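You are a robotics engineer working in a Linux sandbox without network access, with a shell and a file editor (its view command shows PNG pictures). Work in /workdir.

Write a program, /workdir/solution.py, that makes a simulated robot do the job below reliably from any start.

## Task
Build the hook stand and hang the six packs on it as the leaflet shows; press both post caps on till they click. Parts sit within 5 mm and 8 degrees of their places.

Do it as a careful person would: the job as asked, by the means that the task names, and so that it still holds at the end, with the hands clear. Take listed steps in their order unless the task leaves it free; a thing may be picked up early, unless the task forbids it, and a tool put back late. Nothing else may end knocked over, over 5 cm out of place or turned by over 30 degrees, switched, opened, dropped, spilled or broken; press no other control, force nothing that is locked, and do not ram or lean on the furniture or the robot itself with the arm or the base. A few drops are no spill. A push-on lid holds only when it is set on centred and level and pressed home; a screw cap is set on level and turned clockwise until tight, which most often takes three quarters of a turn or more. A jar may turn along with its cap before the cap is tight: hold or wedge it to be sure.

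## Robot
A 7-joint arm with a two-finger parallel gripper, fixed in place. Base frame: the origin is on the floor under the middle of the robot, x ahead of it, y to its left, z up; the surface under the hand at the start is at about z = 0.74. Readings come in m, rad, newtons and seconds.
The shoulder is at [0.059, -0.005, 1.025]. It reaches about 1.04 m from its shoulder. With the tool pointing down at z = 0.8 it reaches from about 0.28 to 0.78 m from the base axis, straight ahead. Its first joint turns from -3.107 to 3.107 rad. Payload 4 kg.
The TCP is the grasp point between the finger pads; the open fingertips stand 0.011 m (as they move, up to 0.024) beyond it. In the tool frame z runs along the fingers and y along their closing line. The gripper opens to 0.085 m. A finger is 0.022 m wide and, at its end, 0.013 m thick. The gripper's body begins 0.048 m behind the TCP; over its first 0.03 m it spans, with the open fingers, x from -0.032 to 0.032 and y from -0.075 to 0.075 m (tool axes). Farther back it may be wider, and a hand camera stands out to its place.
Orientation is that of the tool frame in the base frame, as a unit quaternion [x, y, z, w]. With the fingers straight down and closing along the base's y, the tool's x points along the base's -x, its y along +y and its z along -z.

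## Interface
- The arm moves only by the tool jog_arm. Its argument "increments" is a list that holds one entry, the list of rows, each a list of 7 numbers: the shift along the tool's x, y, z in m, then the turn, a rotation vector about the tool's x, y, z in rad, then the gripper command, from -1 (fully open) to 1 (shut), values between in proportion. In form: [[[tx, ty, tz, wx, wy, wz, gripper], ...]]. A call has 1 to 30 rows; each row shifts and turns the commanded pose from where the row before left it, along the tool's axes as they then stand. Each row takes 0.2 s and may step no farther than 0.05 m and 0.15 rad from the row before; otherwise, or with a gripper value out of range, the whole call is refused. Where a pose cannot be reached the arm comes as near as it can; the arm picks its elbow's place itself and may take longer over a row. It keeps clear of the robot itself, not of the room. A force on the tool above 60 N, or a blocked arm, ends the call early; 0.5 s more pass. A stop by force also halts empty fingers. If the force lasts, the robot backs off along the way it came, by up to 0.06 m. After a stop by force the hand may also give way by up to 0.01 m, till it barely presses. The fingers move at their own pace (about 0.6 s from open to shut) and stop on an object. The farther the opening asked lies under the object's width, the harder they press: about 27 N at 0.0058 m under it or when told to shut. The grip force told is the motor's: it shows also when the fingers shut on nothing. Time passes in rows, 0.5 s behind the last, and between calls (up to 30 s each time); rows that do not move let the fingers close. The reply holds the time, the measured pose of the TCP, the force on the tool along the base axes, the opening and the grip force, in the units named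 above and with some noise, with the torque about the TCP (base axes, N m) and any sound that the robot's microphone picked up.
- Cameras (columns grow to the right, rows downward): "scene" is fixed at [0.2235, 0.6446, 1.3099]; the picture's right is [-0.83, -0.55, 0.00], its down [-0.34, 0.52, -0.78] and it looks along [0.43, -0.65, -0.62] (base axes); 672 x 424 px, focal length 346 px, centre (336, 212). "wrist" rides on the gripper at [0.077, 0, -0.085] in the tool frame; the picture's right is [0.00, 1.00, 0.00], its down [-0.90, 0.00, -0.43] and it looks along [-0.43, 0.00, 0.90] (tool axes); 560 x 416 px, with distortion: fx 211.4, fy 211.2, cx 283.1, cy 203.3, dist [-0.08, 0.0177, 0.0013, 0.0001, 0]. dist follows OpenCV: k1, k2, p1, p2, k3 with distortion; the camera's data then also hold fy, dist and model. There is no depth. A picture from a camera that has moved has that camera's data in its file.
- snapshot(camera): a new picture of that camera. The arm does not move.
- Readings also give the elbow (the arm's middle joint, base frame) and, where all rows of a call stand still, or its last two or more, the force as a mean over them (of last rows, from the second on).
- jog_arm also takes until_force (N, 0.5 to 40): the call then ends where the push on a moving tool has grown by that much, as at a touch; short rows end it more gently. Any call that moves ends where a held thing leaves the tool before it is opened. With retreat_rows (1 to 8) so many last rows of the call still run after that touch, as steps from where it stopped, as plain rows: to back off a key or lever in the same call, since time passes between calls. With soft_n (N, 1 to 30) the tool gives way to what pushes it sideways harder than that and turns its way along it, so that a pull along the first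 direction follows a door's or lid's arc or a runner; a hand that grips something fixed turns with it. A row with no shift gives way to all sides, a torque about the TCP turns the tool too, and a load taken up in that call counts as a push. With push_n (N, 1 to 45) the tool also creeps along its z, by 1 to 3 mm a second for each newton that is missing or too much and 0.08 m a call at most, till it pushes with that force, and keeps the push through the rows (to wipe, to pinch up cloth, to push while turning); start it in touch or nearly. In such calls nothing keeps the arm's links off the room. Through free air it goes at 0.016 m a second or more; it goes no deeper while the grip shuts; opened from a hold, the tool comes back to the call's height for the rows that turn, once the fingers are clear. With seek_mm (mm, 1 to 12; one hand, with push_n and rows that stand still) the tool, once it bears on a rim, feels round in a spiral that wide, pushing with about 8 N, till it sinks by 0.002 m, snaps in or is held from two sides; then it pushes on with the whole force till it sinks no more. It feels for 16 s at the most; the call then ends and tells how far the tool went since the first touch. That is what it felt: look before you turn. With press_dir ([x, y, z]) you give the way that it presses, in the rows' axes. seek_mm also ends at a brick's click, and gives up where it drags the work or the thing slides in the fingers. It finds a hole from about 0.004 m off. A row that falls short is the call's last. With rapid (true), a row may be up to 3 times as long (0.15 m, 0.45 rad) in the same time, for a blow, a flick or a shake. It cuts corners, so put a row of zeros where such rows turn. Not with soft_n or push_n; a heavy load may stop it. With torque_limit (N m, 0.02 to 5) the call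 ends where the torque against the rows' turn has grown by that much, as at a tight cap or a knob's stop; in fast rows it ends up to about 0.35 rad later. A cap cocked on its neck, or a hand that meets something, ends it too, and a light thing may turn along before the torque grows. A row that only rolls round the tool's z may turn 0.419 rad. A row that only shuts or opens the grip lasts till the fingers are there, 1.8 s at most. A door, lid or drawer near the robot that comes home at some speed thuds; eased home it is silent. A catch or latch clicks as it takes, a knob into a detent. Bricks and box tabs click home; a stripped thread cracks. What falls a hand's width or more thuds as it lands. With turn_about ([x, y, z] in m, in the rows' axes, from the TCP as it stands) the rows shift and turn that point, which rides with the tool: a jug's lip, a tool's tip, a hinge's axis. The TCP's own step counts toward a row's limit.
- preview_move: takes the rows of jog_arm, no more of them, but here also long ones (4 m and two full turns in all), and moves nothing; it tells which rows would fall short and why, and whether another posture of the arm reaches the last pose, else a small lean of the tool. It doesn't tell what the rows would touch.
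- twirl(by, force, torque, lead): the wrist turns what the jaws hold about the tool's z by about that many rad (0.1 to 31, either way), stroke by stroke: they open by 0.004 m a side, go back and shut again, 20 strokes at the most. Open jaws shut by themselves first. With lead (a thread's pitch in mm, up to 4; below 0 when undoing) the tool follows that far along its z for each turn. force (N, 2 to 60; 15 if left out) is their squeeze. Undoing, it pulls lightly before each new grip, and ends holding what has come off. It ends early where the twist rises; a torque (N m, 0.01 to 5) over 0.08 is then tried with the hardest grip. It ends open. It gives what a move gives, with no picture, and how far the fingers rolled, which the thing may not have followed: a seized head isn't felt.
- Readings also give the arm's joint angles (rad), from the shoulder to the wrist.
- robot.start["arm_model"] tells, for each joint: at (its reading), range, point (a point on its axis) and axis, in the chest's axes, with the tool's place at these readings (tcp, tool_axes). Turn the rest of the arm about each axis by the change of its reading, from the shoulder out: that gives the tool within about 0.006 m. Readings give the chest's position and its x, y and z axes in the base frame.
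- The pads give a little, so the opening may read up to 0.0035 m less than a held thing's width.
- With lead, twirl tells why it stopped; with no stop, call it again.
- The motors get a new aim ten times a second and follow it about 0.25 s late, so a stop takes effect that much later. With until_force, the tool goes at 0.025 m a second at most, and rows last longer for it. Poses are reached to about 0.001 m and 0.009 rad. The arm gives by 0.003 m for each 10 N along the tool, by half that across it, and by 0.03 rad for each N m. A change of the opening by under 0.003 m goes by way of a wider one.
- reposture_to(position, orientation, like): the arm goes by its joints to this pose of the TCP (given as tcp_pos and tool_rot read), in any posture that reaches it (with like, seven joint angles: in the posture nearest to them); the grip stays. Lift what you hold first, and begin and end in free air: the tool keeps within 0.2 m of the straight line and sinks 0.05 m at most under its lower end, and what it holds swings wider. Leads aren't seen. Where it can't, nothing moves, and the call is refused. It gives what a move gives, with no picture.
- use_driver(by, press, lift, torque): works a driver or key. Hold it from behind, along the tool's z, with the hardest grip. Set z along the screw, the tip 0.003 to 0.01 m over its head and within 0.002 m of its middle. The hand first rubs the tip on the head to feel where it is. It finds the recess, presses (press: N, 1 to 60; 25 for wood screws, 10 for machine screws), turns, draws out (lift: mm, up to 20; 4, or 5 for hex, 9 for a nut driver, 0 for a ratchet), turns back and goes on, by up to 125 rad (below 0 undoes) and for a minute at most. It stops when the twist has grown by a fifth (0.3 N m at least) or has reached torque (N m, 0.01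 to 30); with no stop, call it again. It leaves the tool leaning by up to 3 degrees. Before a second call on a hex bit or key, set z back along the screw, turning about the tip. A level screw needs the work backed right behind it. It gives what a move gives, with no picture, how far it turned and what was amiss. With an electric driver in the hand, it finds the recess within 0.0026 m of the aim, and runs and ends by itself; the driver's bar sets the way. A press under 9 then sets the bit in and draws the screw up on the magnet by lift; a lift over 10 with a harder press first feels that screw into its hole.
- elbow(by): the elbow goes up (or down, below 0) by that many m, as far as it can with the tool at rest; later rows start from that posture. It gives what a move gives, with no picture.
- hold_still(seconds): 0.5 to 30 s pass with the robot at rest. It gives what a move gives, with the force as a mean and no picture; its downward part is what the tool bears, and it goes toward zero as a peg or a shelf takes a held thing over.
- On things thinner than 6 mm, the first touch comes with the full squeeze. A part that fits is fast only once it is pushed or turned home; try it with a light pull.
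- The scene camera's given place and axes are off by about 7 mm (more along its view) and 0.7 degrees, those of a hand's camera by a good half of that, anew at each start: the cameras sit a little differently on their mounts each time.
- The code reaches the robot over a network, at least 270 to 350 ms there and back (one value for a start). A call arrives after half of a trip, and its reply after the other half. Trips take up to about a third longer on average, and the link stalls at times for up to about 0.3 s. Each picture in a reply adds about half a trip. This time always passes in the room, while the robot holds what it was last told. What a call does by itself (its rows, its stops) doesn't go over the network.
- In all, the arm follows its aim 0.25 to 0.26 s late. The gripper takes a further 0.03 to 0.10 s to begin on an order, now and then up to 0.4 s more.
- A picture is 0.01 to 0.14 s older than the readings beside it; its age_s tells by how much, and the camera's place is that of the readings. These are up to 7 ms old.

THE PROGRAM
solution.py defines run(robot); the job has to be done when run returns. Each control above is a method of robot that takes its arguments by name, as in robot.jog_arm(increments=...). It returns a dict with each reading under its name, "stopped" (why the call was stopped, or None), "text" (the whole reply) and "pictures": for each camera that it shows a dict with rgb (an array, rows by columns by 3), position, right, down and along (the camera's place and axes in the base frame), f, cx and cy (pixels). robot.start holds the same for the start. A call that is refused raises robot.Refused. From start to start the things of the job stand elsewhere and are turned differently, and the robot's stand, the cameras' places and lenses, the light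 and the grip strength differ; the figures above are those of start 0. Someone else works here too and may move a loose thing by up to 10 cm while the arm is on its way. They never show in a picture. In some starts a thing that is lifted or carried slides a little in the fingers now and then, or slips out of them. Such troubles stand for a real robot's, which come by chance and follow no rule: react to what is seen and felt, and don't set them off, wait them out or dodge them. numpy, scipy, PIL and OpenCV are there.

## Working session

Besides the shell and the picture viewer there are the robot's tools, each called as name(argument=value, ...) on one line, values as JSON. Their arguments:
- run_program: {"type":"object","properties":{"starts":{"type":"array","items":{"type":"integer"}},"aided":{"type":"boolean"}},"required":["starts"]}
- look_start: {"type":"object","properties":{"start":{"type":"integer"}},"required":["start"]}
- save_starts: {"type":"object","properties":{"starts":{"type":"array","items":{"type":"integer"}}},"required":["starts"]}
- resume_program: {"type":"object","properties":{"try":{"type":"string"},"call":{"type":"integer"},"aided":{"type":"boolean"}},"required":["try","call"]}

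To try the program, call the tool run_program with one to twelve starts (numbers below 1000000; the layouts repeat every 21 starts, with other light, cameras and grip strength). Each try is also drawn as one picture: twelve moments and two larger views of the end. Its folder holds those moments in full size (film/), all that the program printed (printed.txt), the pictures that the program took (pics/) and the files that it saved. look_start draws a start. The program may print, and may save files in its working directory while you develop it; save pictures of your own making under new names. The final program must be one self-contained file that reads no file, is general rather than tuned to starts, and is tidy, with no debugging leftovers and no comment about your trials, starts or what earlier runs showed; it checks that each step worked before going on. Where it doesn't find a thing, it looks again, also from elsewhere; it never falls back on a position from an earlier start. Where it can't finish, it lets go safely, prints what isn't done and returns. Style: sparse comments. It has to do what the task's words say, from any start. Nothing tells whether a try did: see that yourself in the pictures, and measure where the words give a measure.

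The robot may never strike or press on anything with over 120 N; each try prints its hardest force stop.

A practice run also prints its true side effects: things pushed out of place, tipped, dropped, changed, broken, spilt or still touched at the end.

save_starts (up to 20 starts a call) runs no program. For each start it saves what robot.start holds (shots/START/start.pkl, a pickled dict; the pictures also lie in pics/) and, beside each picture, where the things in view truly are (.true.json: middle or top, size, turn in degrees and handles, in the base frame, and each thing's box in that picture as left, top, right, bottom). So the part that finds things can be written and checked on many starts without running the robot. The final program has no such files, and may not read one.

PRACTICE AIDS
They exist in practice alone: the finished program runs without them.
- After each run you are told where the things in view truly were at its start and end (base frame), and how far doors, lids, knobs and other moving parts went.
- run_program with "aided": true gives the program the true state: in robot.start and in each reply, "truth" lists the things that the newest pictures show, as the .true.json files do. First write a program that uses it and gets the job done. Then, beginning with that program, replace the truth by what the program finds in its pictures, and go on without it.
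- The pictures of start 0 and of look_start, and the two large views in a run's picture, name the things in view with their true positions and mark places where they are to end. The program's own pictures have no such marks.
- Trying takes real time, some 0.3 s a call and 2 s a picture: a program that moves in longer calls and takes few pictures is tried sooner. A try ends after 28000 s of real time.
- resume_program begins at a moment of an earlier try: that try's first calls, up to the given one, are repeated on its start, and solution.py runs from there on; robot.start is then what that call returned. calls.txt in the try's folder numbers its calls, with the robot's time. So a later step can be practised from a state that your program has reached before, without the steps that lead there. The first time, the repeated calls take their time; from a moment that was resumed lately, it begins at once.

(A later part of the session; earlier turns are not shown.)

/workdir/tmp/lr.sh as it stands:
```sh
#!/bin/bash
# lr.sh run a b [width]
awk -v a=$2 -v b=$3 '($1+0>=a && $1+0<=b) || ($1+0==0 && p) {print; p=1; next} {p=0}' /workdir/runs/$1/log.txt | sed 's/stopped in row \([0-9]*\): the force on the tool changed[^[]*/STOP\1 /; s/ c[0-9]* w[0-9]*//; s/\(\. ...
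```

run_program(starts=[107,111,113,114,116,117,118,121,124,125], aided=true)

```text
start 107: the program ran to its end; ended at 1585 s after 667 calls; force stops 2, the hardest at 75 N; side effects: wash tray yellow was pushed out of place; wash tray red was pushed out of place; wash dishcloth was pushed out of place; picture: runs/014_start107/film.png
truly, at the start (base frame, m): hook stand base middle [0.55, 0.07, 0.763], turned -95.0 degrees; notched bar middle [0.307, -0.247, 0.755], turned -87.0 degrees; stand post middle [0.525, -0.277, 0.845], turned -90.0 degrees; stand post middle [0.605, -0.277, 0.845], turned -90.0 degrees; display hook middle [0.398, 0.357, 0.772], turned -139.0 degrees; rim block pack middle [0.355, 0.02, 0.789], turned 73.0 degrees; rim block pack middle [0.4, 0.486, 0.797], turned -90.0 degrees; display hook middle [0.706, 0.402, 0.746], turned 132.0 degrees; drain powder pack middle [0.327, 0.112, 0.789], turned 132.0 degrees; drain powder pack middle [0.315, 0.251, 0.789], turned 147.0 degrees; display hook middle [0.48, 0.331, 0.766], turned -174.0 degrees; camphor tablet pack middle [0.308, 0.415, 0.789], turned -85.0 degrees; camphor tablet pack middle [0.396, 0.191, 0.789], turned 78.0 degrees; header sign middle [0.485, -0.21, 0.801], turned 0.0 degrees; post cap middle [0.672, -0.334, 0.75], turned -31.0 degrees; post cap middle [0.528, -0.358, 0.75], turned 116.0 degrees
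truly, at the end (base frame, m): hook stand base middle [0.32, -0.296, 0.762], turned -180.0 degrees; notched bar middle [0.344, -0.565, 0.805], turned -138.0 degrees; stand post middle [0.416, -0.411, 0.808], turned 18.0 degrees; stand post middle [0.191, -0.336, 0.842], turned -150.0 degrees; display hook middle [0.398, 0.357, 0.772], turned -139.0 degrees; rim block pack middle [0.355, 0.02, 0.789], turned 73.0 degrees; rim block pack middle [0.4, 0.486, 0.797], turned -90.0 degrees; display hook middle [0.706, 0.402, 0.746], turned 132.0 degrees; drain powder pack middle [0.327, 0.112, 0.789], turned 132.0 degrees; drain powder pack middle [0.315, 0.251, 0.789], turned 147.0 degrees; display hook middle [0.48, 0.331, 0.766], turned -174.0 degrees; camphor tablet pack middle [0.308, 0.415, 0.789], turned -85.0 degrees; camphor tablet pack middle [0.396, 0.191, 0.789], turned 78.0 degrees; header sign middle [0.386, -0.487, 0.802], turned 11.0 degrees; post cap middle [0.365, -0.362, 0.757], turned -147.0 degrees; post cap middle [0.438, -0.71, 0.752], turned 38.0 degrees
Stopped: the stand is nowhere to be seen. Not done: a post cap, a post cap, a hook, a hook, a hook, the rear blue pack, the rear orange pack, the rear green pack, the front blue pack, the front orange pack, the front green pack, the header sign

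start 111: the program ran to its end; ended at 1832 s after 762 calls; force stops 0; side effects: none; picture: runs/014_start111/film.png
truly, at the start (base frame, m): hook stand base middle [0.377, 0.461, 0.763], turned -46.0 degrees; notched bar middle [0.481, 0.276, 0.763], turned 45.0 degrees; stand post middle [0.602, 0.211, 0.845], turned -45.0 degrees; stand post middle [0.659, 0.267, 0.845], turned -45.0 degrees; display hook middle [0.101, 0.739, 0.766], turned 91.0 degrees; rim block pack middle [0.235, 0.617, 0.797], turned -101.0 degrees; rim block pack middle [0.192, 0.685, 0.797], turned -68.0 degrees; display hook middle [0.202, 0.816, 0.75], turned -56.0 degrees; drain powder pack middle [0.271, 0.29, 0.789], turned 129.0 degrees; drain powder pack middle [0.261, 0.391, 0.789], turned 88.0 degrees; display hook middle [0.54, 0.461, 0.758], turned 57.0 degrees; camphor tablet pack middle [0.163, 0.363, 0.789], turned 53.0 degrees; camphor tablet pack middle [0.12, 0.433, 0.789], turned 14.0 degrees; header sign middle [0.527, 0.23, 0.801], turned 45.0 degrees; post cap middle [0.626, 0.109, 0.75], turned -13.0 degrees; post cap middle [0.46, 0.021, 0.75], turned -128.0 degrees
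truly, at the end (base frame, m): hook stand base middle [0.342, 0.484, 0.763], turned -51.0 degrees; notched bar middle [0.326, 0.439, 0.909], turned 165.0 degrees; stand post middle [0.204, 0.481, 0.837], turned 6.0 degrees; stand post middle [0.451, 0.408, 0.845], turned -21.0 degrees; display hook middle [0.101, 0.739, 0.766], turned 91.0 degrees; rim block pack middle [0.233, 0.619, 0.797], turned -106.0 degrees; rim block pack middle [0.192, 0.685, 0.797], turned -68.0 degrees; display hook middle [0.202, 0.816, 0.75], turned -56.0 degrees; drain powder pack middle [0.271, 0.29, 0.789], turned 129.0 degrees; drain powder pack middle [0.261, 0.391, 0.789], turned 88.0 degrees; display hook middle [0.54, 0.461, 0.758], turned 57.0 degrees; camphor tablet pack middle [0.163, 0.363, 0.789], turned 53.0 degrees; camphor tablet pack middle [0.12, 0.433, 0.789], turned 14.0 degrees; header sign middle [0.527, 0.23, 0.801], turned 45.0 degrees; post cap middle [0.626, 0.109, 0.75], turned -13.0 degrees; post cap middle [0.298, 0.573, 0.76], turned 87.0 degrees
Stopped: the part has moved. Not done: a post cap, a post cap, a hook, a hook, a hook, the rear blue pack, the rear orange pack, the rear green pack, the front blue pack, the front orange pack, the front green pack, the header sign

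start 113: the program ran to its end; ended at 1710 s after 717 calls; force stops 0; side effects: none; picture: runs/014_start113/film.png
truly, at the start (base frame, m): hook stand base middle [0.44, 0.121, 0.763], turned -67.0 degrees; notched bar middle [0.435, -0.095, 0.763], turned 0.0 degrees; stand post middle [0.475, -0.227, 0.845], turned -90.0 degrees; stand post middle [0.555, -0.227, 0.845], turned -90.0 degrees; display hook middle [0.592, 0.471, 0.765], turned 8.0 degrees; rim block pack middle [0.237, 0.207, 0.789], turned 97.0 degrees; rim block pack middle [0.687, 0.4, 0.789], turned 56.0 degrees; display hook middle [0.616, 0.163, 0.758], turned 5.0 degrees; drain powder pack middle [0.544, 0.538, 0.797], turned -90.0 degrees; drain powder pack middle [0.426, 0.433, 0.797], turned -69.0 degrees; display hook middle [0.401, 0.564, 0.758], turned -93.0 degrees; camphor tablet pack middle [0.475, 0.345, 0.797], turned 71.0 degrees; camphor tablet pack middle [0.28, 0.132, 0.789], turned -98.0 degrees; header sign middle [0.435, -0.16, 0.801], turned 0.0 degrees; post cap middle [0.255, 0.006, 0.75], turned -48.0 degrees; post cap middle [0.345, -0.316, 0.75], turned 113.0 degrees
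truly, at the end (base frame, m): hook stand base middle [0.44, 0.121, 0.763], turned -67.0 degrees; notched bar middle [0.453, 0.123, 0.912], turned 126.0 degrees; stand post middle [0.528, 0.019, 0.845], turned 145.0 degrees; stand post middle [0.378, 0.227, 0.845], turned -21.0 degrees; display hook middle [0.592, 0.471, 0.765], turned 8.0 degrees; rim block pack middle [0.237, 0.207, 0.789], turned 97.0 degrees; rim block pack middle [0.687, 0.4, 0.789], turned 56.0 degrees; display hook middle [0.616, 0.163, 0.758], turned 5.0 degrees; drain powder pack middle [0.544, 0.538, 0.797], turned -90.0 degrees; drain powder pack middle [0.426, 0.433, 0.797], turned -69.0 degrees; display hook middle [0.401, 0.564, 0.758], turned -93.0 degrees; camphor tablet pack middle [0.475, 0.345, 0.797], turned 71.0 degrees; camphor tablet pack middle [0.28, 0.132, 0.789], turned -98.0 degrees; header sign middle [0.435, -0.16, 0.801], turned 0.0 degrees; post cap middle [0.255, 0.006, 0.75], turned -48.0 degrees; post cap middle [0.555, 0.168, 0.75], turned 74.0 degrees
Stopped: the part does not go in. Not done: a post cap, a post cap, a hook, a hook, a hook, the rear blue pack, the rear orange pack, the rear green pack, the front blue pack, the front orange pack, the front green pack, the header sign

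start 114: the program ran to its end; ended at 1748 s after 779 calls; force stops 0; side effects: none; picture: runs/014_start114/film.png
truly, at the start (base frame, m): hook stand base middle [0.548, 0.154, 0.763], turned -91.0 degrees; notched bar middle [0.383, 0.149, 0.755], turned -110.0 degrees; stand post middle [0.511, -0.18, 0.845], turned -91.0 degrees; stand post middle [0.591, -0.182, 0.845], turned -91.0 degrees; display hook middle [0.685, 0.482, 0.758], turned -11.0 degrees; rim block pack middle [0.324, 0.331, 0.789], turned -99.0 degrees; rim block pack middle [0.539, 0.52, 0.797], turned 178.0 degrees; display hook middle [0.677, 0.634, 0.758], turned 164.0 degrees; drain powder pack middle [0.314, 0.631, 0.789], turned 132.0 degrees; drain powder pack middle [0.469, 0.471, 0.797], turned -48.0 degrees; display hook middle [0.571, 0.434, 0.766], turned 149.0 degrees; camphor tablet pack middle [0.391, 0.557, 0.797], turned -96.0 degrees; camphor tablet pack middle [0.29, 0.487, 0.789], turned 82.0 degrees; header sign middle [0.472, -0.112, 0.801], turned -1.0 degrees; post cap middle [0.735, -0.084, 0.75], turned -75.0 degrees; post cap middle [0.465, -0.172, 0.758], turned -21.0 degrees
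truly, at the end (base frame, m): hook stand base middle [0.548, 0.154, 0.763], turned -91.0 degrees; notched bar middle [0.57, 0.153, 0.912], turned -83.0 degrees; stand post middle [0.586, 0.026, 0.845], turned -79.0 degrees; stand post middle [0.557, 0.28, 0.845], turned 19.0 degrees; display hook middle [0.685, 0.482, 0.758], turned -11.0 degrees; rim block pack middle [0.324, 0.331, 0.789], turned -99.0 degrees; rim block pack middle [0.539, 0.52, 0.797], turned 178.0 degrees; display hook middle [0.677, 0.634, 0.758], turned 164.0 degrees; drain powder pack middle [0.314, 0.631, 0.789], turned 132.0 degrees; drain powder pack middle [0.469, 0.471, 0.797], turned -48.0 degrees; display hook middle [0.571, 0.434, 0.766], turned 149.0 degrees; camphor tablet pack middle [0.391, 0.557, 0.797], turned -96.0 degrees; camphor tablet pack middle [0.29, 0.487, 0.789], turned 82.0 degrees; header sign middle [0.472, -0.112, 0.801], turned -1.0 degrees; post cap middle [0.384, 0.278, 0.75], turned 7.0 degrees; post cap middle [0.424, -0.263, 0.75], turned -106.0 degrees
Stopped: the part does not go in. Not done: a post cap, a post cap, a hook, a hook, a hook, the rear blue pack, the rear orange pack, the rear green pack, the front blue pack, the front orange pack, the front green pack, the header sign

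start 116: the program ran to its end; ended at 68 s after 35 calls; force stops 0; side effects: none; picture: runs/014_start116/film.png
truly, at the start (base frame, m): hook stand base middle [0.605, 0.129, 0.763], turned -93.0 degrees; notched bar middle [0.559, -0.1, 0.763], turned -4.0 degrees; stand post middle [0.589, -0.235, 0.845], turned -94.0 degrees; stand post middle [0.669, -0.241, 0.845], turned -94.0 degrees; display hook middle [0.748, 0.54, 0.758], turned 75.0 degrees; rim block pack middle [0.466, 0.197, 0.789], turned -109.0 degrees; rim block pack middle [0.715, 0.346, 0.794], turned 3.0 degrees; display hook middle [0.713, 0.44, 0.762], turned -138.0 degrees; drain powder pack middle [0.627, 0.396, 0.797], turned 110.0 degrees; drain powder pack middle [0.351, 0.436, 0.789], turned 96.0 degrees; display hook middle [0.591, 0.477, 0.766], turned 71.0 degrees; camphor tablet pack middle [0.724, 0.615, 0.789], turned 24.0 degrees; camphor tablet pack middle [0.409, 0.176, 0.789], turned 99.0 degrees; header sign middle [0.554, -0.165, 0.801], turned -4.0 degrees; post cap middle [0.378, 0.087, 0.75], turned 20.0 degrees; post cap middle [0.436, -0.322, 0.75], turned 16.0 degrees
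truly, at the end (base frame, m): hook stand base middle [0.605, 0.129, 0.763], turned -93.0 degrees; notched bar middle [0.559, -0.1, 0.763], turned -4.0 degrees; stand post middle [0.589, -0.235, 0.845], turned -94.0 degrees; stand post middle [0.669, -0.241, 0.845], turned -94.0 degrees; display hook middle [0.748, 0.54, 0.758], turned 75.0 degrees; rim block pack middle [0.466, 0.197, 0.789], turned -109.0 degrees; rim block pack middle [0.715, 0.346, 0.794], turned 3.0 degrees; display hook middle [0.713, 0.44, 0.762], turned -138.0 degrees; drain powder pack middle [0.627, 0.396, 0.797], turned 110.0 degrees; drain powder pack middle [0.351, 0.436, 0.789], turned 96.0 degrees; display hook middle [0.591, 0.477, 0.766], turned 71.0 degrees; camphor tablet pack middle [0.724, 0.615, 0.789], turned 24.0 degrees; camphor tablet pack middle [0.409, 0.176, 0.789], turned 99.0 degrees; header sign middle [0.554, -0.165, 0.801], turned -4.0 degrees; post cap middle [0.378, 0.087, 0.75], turned 20.0 degrees; post cap middle [0.436, -0.322, 0.75], turned 16.0 degrees
Stopped: the tray, the board and the leaflet are not all to be seen. Not done: a post, a post, the notched bar, a post cap, a post cap, a hook, a hook, a hook, the rear blue pack, the rear orange pack, the rear green pack, the front blue pack, the front orange pack, the front green pack, the header sign

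start 117: the program ran to its end; ended at 1457 s after 677 calls; force stops 0; side effects: none; picture: runs/014_start117/film.png
truly, at the start (base frame, m): hook stand base middle [0.519, 0.065, 0.763], turned -77.0 degrees; notched bar middle [0.435, -0.145, 0.763], turned 0.0 degrees; stand post middle [0.475, -0.277, 0.845], turned -90.0 degrees; stand post middle [0.555, -0.277, 0.845], turned -90.0 degrees; display hook middle [0.536, 0.471, 0.766], turned 122.0 degrees; rim block pack middle [0.358, 0.1, 0.789], turned 12.0 degrees; rim block pack middle [0.289, 0.535, 0.789], turned -177.0 degrees; display hook middle [0.249, 0.45, 0.758], turned -174.0 degrees; drain powder pack middle [0.275, 0.041, 0.789], turned 121.0 degrees; drain powder pack middle [0.329, 0.162, 0.789], turned 110.0 degrees; display hook middle [0.662, 0.384, 0.758], turned 72.0 degrees; camphor tablet pack middle [0.347, 0.444, 0.797], turned 86.0 degrees; camphor tablet pack middle [0.422, 0.317, 0.797], turned -157.0 degrees; header sign middle [0.435, -0.21, 0.801], turned 0.0 degrees; post cap middle [0.68, -0.217, 0.75], turned -158.0 degrees; post cap middle [0.295, -0.08, 0.75], turned -35.0 degrees
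truly, at the end (base frame, m): hook stand base middle [0.519, 0.065, 0.763], turned -77.0 degrees; notched bar middle [0.529, 0.069, 0.913], turned 92.0 degrees; stand post middle [0.535, -0.064, 0.845], turned -60.0 degrees; stand post middle [0.526, 0.198, 0.845], turned -77.0 degrees; display hook middle [0.536, 0.471, 0.766], turned 122.0 degrees; rim block pack middle [0.358, 0.1, 0.789], turned 12.0 degrees; rim block pack middle [0.289, 0.535, 0.789], turned -177.0 degrees; display hook middle [0.249, 0.45, 0.758], turned -174.0 degrees; drain powder pack middle [0.275, 0.041, 0.789], turned 121.0 degrees; drain powder pack middle [0.329, 0.162, 0.789], turned 110.0 degrees; display hook middle [0.662, 0.384, 0.758], turned 72.0 degrees; camphor tablet pack middle [0.347, 0.444, 0.797], turned 86.0 degrees; camphor tablet pack middle [0.422, 0.317, 0.797], turned -157.0 degrees; header sign middle [0.435, -0.21, 0.801], turned 0.0 degrees; post cap middle [0.355, -0.364, 0.75], turned -42.0 degrees; post cap middle [0.525, 0.196, 0.942], turned 64.0 degrees
Stopped: the part does not go in. Not done: a post cap, a hook, a hook, a hook, the rear blue pack, the rear orange pack, the rear green pack, the front blue pack, the front orange pack, the front green pack, the header sign

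start 118: the program ran to its end; ended at 1776 s after 791 calls; force stops 0; side effects: hook cap0 is still touched; picture: runs/014_start118/film.png
truly, at the start (base frame, m): hook stand base middle [0.505, 0.18, 0.763], turned -88.0 degrees; notched bar middle [0.463, -0.022, 0.763], turned 174.0 degrees; stand post middle [0.484, -0.178, 0.845], turned -89.0 degrees; stand post middle [0.564, -0.178, 0.845], turned -89.0 degrees; display hook middle [0.288, 0.296, 0.746], turned -77.0 degrees; rim block pack middle [0.42, 0.613, 0.793], turned 134.0 degrees; rim block pack middle [0.705, 0.425, 0.789], turned -158.0 degrees; display hook middle [0.502, 0.547, 0.766], turned -113.0 degrees; drain powder pack middle [0.251, 0.451, 0.789], turned 89.0 degrees; drain powder pack middle [0.696, 0.536, 0.789], turned -50.0 degrees; display hook middle [0.283, 0.192, 0.758], turned -99.0 degrees; camphor tablet pack middle [0.525, 0.476, 0.797], turned 119.0 degrees; camphor tablet pack middle [0.365, 0.088, 0.789], turned 114.0 degrees; header sign middle [0.444, -0.112, 0.801], turned 1.0 degrees; post cap middle [0.464, -0.254, 0.75], turned -147.0 degrees; post cap middle [0.365, -0.212, 0.758], turned -154.0 degrees
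truly, at the end (base frame, m): hook stand base middle [0.505, 0.18, 0.763], turned -88.0 degrees; notched bar middle [0.517, 0.182, 0.913], turned -76.0 degrees; stand post middle [0.549, 0.055, 0.845], turned -87.0 degrees; stand post middle [0.486, 0.311, 0.845], turned -75.0 degrees; display hook middle [0.288, 0.296, 0.746], turned -77.0 degrees; rim block pack middle [0.42, 0.613, 0.793], turned 134.0 degrees; rim block pack middle [0.705, 0.425, 0.789], turned -158.0 degrees; display hook middle [0.502, 0.547, 0.766], turned -113.0 degrees; drain powder pack middle [0.251, 0.451, 0.789], turned 89.0 degrees; drain powder pack middle [0.696, 0.536, 0.789], turned -50.0 degrees; display hook middle [0.283, 0.192, 0.758], turned -99.0 degrees; camphor tablet pack middle [0.525, 0.476, 0.797], turned 119.0 degrees; camphor tablet pack middle [0.365, 0.088, 0.789], turned 114.0 degrees; header sign middle [0.444, -0.112, 0.801], turned 0.0 degrees; post cap middle [0.133, 0.0, 0.75], turned 58.0 degrees; post cap middle [0.454, 0.439, 0.758], turned 179.0 degrees
Stopped: the part does not go in. Not done: a post cap, a post cap, a hook, a hook, a hook, the rear blue pack, the rear orange pack, the rear green pack, the front blue pack, the front orange pack, the front green pack, the header sign

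start 121: the program ran to its end; ended at 1828 s after 727 calls; force stops 0; side effects: none; picture: runs/014_start121/film.png
truly, at the start (base frame, m): hook stand base middle [0.473, 0.077, 0.763], turned -92.0 degrees; notched bar middle [0.433, -0.146, 0.763], turned -3.0 degrees; stand post middle [0.466, -0.28, 0.845], turned -93.0 degrees; stand post middle [0.546, -0.284, 0.845], turned -93.0 degrees; display hook middle [0.488, 0.459, 0.765], turned 180.0 degrees; rim block pack middle [0.324, 0.058, 0.789], turned 170.0 degrees; rim block pack middle [0.439, 0.453, 0.797], turned -82.0 degrees; display hook middle [0.61, 0.43, 0.758], turned -1.0 degrees; drain powder pack middle [0.258, 0.41, 0.789], turned 87.0 degrees; drain powder pack middle [0.285, 0.595, 0.789], turned 176.0 degrees; display hook middle [0.619, 0.217, 0.746], turned 93.0 degrees; camphor tablet pack middle [0.346, 0.195, 0.789], turned 25.0 degrees; camphor tablet pack middle [0.34, 0.116, 0.789], turned 132.0 degrees; header sign middle [0.429, -0.211, 0.801], turned -3.0 degrees; post cap middle [0.717, -0.265, 0.75], turned -20.0 degrees; post cap middle [0.294, -0.055, 0.75], turned -143.0 degrees
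truly, at the end (base frame, m): hook stand base middle [0.473, 0.077, 0.763], turned -92.0 degrees; notched bar middle [0.507, 0.075, 0.912], turned 88.0 degrees; stand post middle [0.505, -0.053, 0.845], turned -89.0 degrees; stand post middle [0.515, 0.203, 0.845], turned -90.0 degrees; display hook middle [0.462, 0.156, 0.916], turned -92.0 degrees; rim block pack middle [0.447, 0.156, 0.863], turned 88.0 degrees; rim block pack middle [0.481, 0.155, 0.865], turned -91.0 degrees; display hook middle [0.459, 0.077, 0.916], turned -92.0 degrees; drain powder pack middle [0.479, 0.076, 0.865], turned 88.0 degrees; drain powder pack middle [0.444, 0.077, 0.863], turned 88.0 degrees; display hook middle [0.456, -0.004, 0.916], turned -92.0 degrees; camphor tablet pack middle [0.474, -0.004, 0.865], turned 88.0 degrees; camphor tablet pack middle [0.443, -0.004, 0.863], turned -91.0 degrees; header sign middle [0.505, 0.074, 0.948], turned 88.0 degrees; post cap middle [0.502, -0.053, 0.941], turned -33.0 degrees; post cap middle [0.512, 0.203, 0.941], turned -37.0 degrees

start 124: the program ran to its end; ended at 1801 s after 789 calls; force stops 1, the hardest at 64 N; side effects: none; picture: runs/014_start124/film.png
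truly, at the start (base frame, m): hook stand base middle [0.546, 0.219, 0.763], turned -96.0 degrees; notched bar middle [0.491, 0.003, 0.763], turned -2.0 degrees; stand post middle [0.525, -0.13, 0.845], turned -92.0 degrees; stand post middle [0.605, -0.133, 0.845], turned -92.0 degrees; display hook middle [0.664, 0.645, 0.75], turned -111.0 degrees; rim block pack middle [0.476, 0.57, 0.797], turned 80.0 degrees; rim block pack middle [0.327, 0.715, 0.789], turned -7.0 degrees; display hook middle [0.381, 0.525, 0.772], turned -95.0 degrees; drain powder pack middle [0.476, 0.465, 0.797], turned 16.0 degrees; drain powder pack middle [0.403, 0.289, 0.789], turned -105.0 degrees; display hook middle [0.734, 0.525, 0.758], turned 65.0 degrees; camphor tablet pack middle [0.328, 0.329, 0.789], turned -117.0 degrees; camphor tablet pack middle [0.639, 0.418, 0.797], turned 110.0 degrees; header sign middle [0.488, -0.061, 0.801], turned -2.0 degrees; post cap middle [0.315, 0.112, 0.75], turned -175.0 degrees; post cap middle [0.378, -0.209, 0.75], turned 177.0 degrees
truly, at the end (base frame, m): hook stand base middle [0.546, 0.219, 0.763], turned -96.0 degrees; notched bar middle [0.524, 0.354, 0.771], turned 117.0 degrees; stand post middle [0.573, 0.088, 0.845], turned -66.0 degrees; stand post middle [0.405, 0.435, 0.769], turned -65.0 degrees; display hook middle [0.667, 0.648, 0.75], turned -109.0 degrees; rim block pack middle [0.482, 0.578, 0.797], turned 86.0 degrees; rim block pack middle [0.327, 0.715, 0.789], turned -7.0 degrees; display hook middle [0.385, 0.525, 0.772], turned -94.0 degrees; drain powder pack middle [0.482, 0.504, 0.758], turned -5.0 degrees; drain powder pack middle [0.403, 0.289, 0.789], turned -105.0 degrees; display hook middle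 [0.734, 0.525, 0.758], turned 65.0 degrees; camphor tablet pack middle [0.328, 0.329, 0.789], turned -117.0 degrees; camphor tablet pack middle [0.644, 0.42, 0.797], turned 110.0 degrees; header sign middle [0.488, -0.061, 0.801], turned -2.0 degrees; post cap middle [0.405, 0.369, 0.75], turned -152.0 degrees; post cap middle [0.488, 0.479, 0.785], turned -73.0 degrees
Stopped: the part does not go in. Not done: a post cap, a post cap, a hook, a hook, a hook, the rear blue pack, the rear orange pack, the rear green pack, the front blue pack, the front orange pack, the front green pack, the header sign

start 125: the program ran to its end; ended at 1664 s after 754 calls; force stops 0; side effects: none; picture: runs/014_start125/film.png
truly, at the start (base frame, m): hook stand base middle [0.506, 0.128, 0.763], turned -99.0 degrees; notched bar middle [0.43, -0.098, 0.763], turned -3.0 degrees; stand post middle [0.463, -0.232, 0.845], turned -93.0 degrees; stand post middle [0.543, -0.237, 0.845], turned -93.0 degrees; display hook middle [0.309, 0.342, 0.772], turned -179.0 degrees; rim block pack middle [0.257, 0.442, 0.794], turned -180.0 degrees; rim block pack middle [0.449, 0.385, 0.797], turned 70.0 degrees; display hook middle [0.626, 0.451, 0.758], turned -6.0 degrees; drain powder pack middle [0.336, 0.129, 0.789], turned 49.0 degrees; drain powder pack middle [0.261, 0.261, 0.789], turned 122.0 degrees; display hook middle [0.489, 0.459, 0.766], turned 86.0 degrees; camphor tablet pack middle [0.297, 0.609, 0.789], turned 110.0 degrees; camphor tablet pack middle [0.334, 0.252, 0.789], turned 25.0 degrees; header sign middle [0.426, -0.163, 0.801], turned -3.0 degrees; post cap middle [0.622, -0.182, 0.75], turned 11.0 degrees; post cap middle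 [0.6, -0.271, 0.751], turned 99.0 degrees
truly, at the end (base frame, m): hook stand base middle [0.534, 0.058, 0.763], turned -119.0 degrees; notched bar middle [0.561, 0.049, 0.913], turned 67.0 degrees; stand post middle [0.508, -0.07, 0.845], turned -59.0 degrees; stand post middle [0.612, 0.167, 0.845], turned -94.0 degrees; display hook middle [0.309, 0.342, 0.772], turned -179.0 degrees; rim block pack middle [0.257, 0.442, 0.794], turned -180.0 degrees; rim block pack middle [0.449, 0.385, 0.797], turned 70.0 degrees; display hook middle [0.626, 0.451, 0.758], turned -6.0 degrees; drain powder pack middle [0.336, 0.129, 0.789], turned 49.0 degrees; drain powder pack middle [0.261, 0.261, 0.789], turned 122.0 degrees; display hook middle [0.489, 0.459, 0.766], turned 86.0 degrees; camphor tablet pack middle [0.297, 0.609, 0.789], turned 110.0 degrees; camphor tablet pack middle [0.334, 0.252, 0.789], turned 25.0 degrees; header sign middle [0.42, -0.189, 0.801], turned -10.0 degrees; post cap middle [0.357, -0.313, 0.75], turned 178.0 degrees; post cap middle [0.6, -0.271, 0.751], turned 99.0 degrees
Stopped: the part does not go in. Not done: a post cap, a post cap, a hook, a hook, a hook, the rear blue pack, the rear orange pack, the rear green pack, the front blue pack, the front orange pack, the front green pack, the header sign
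```

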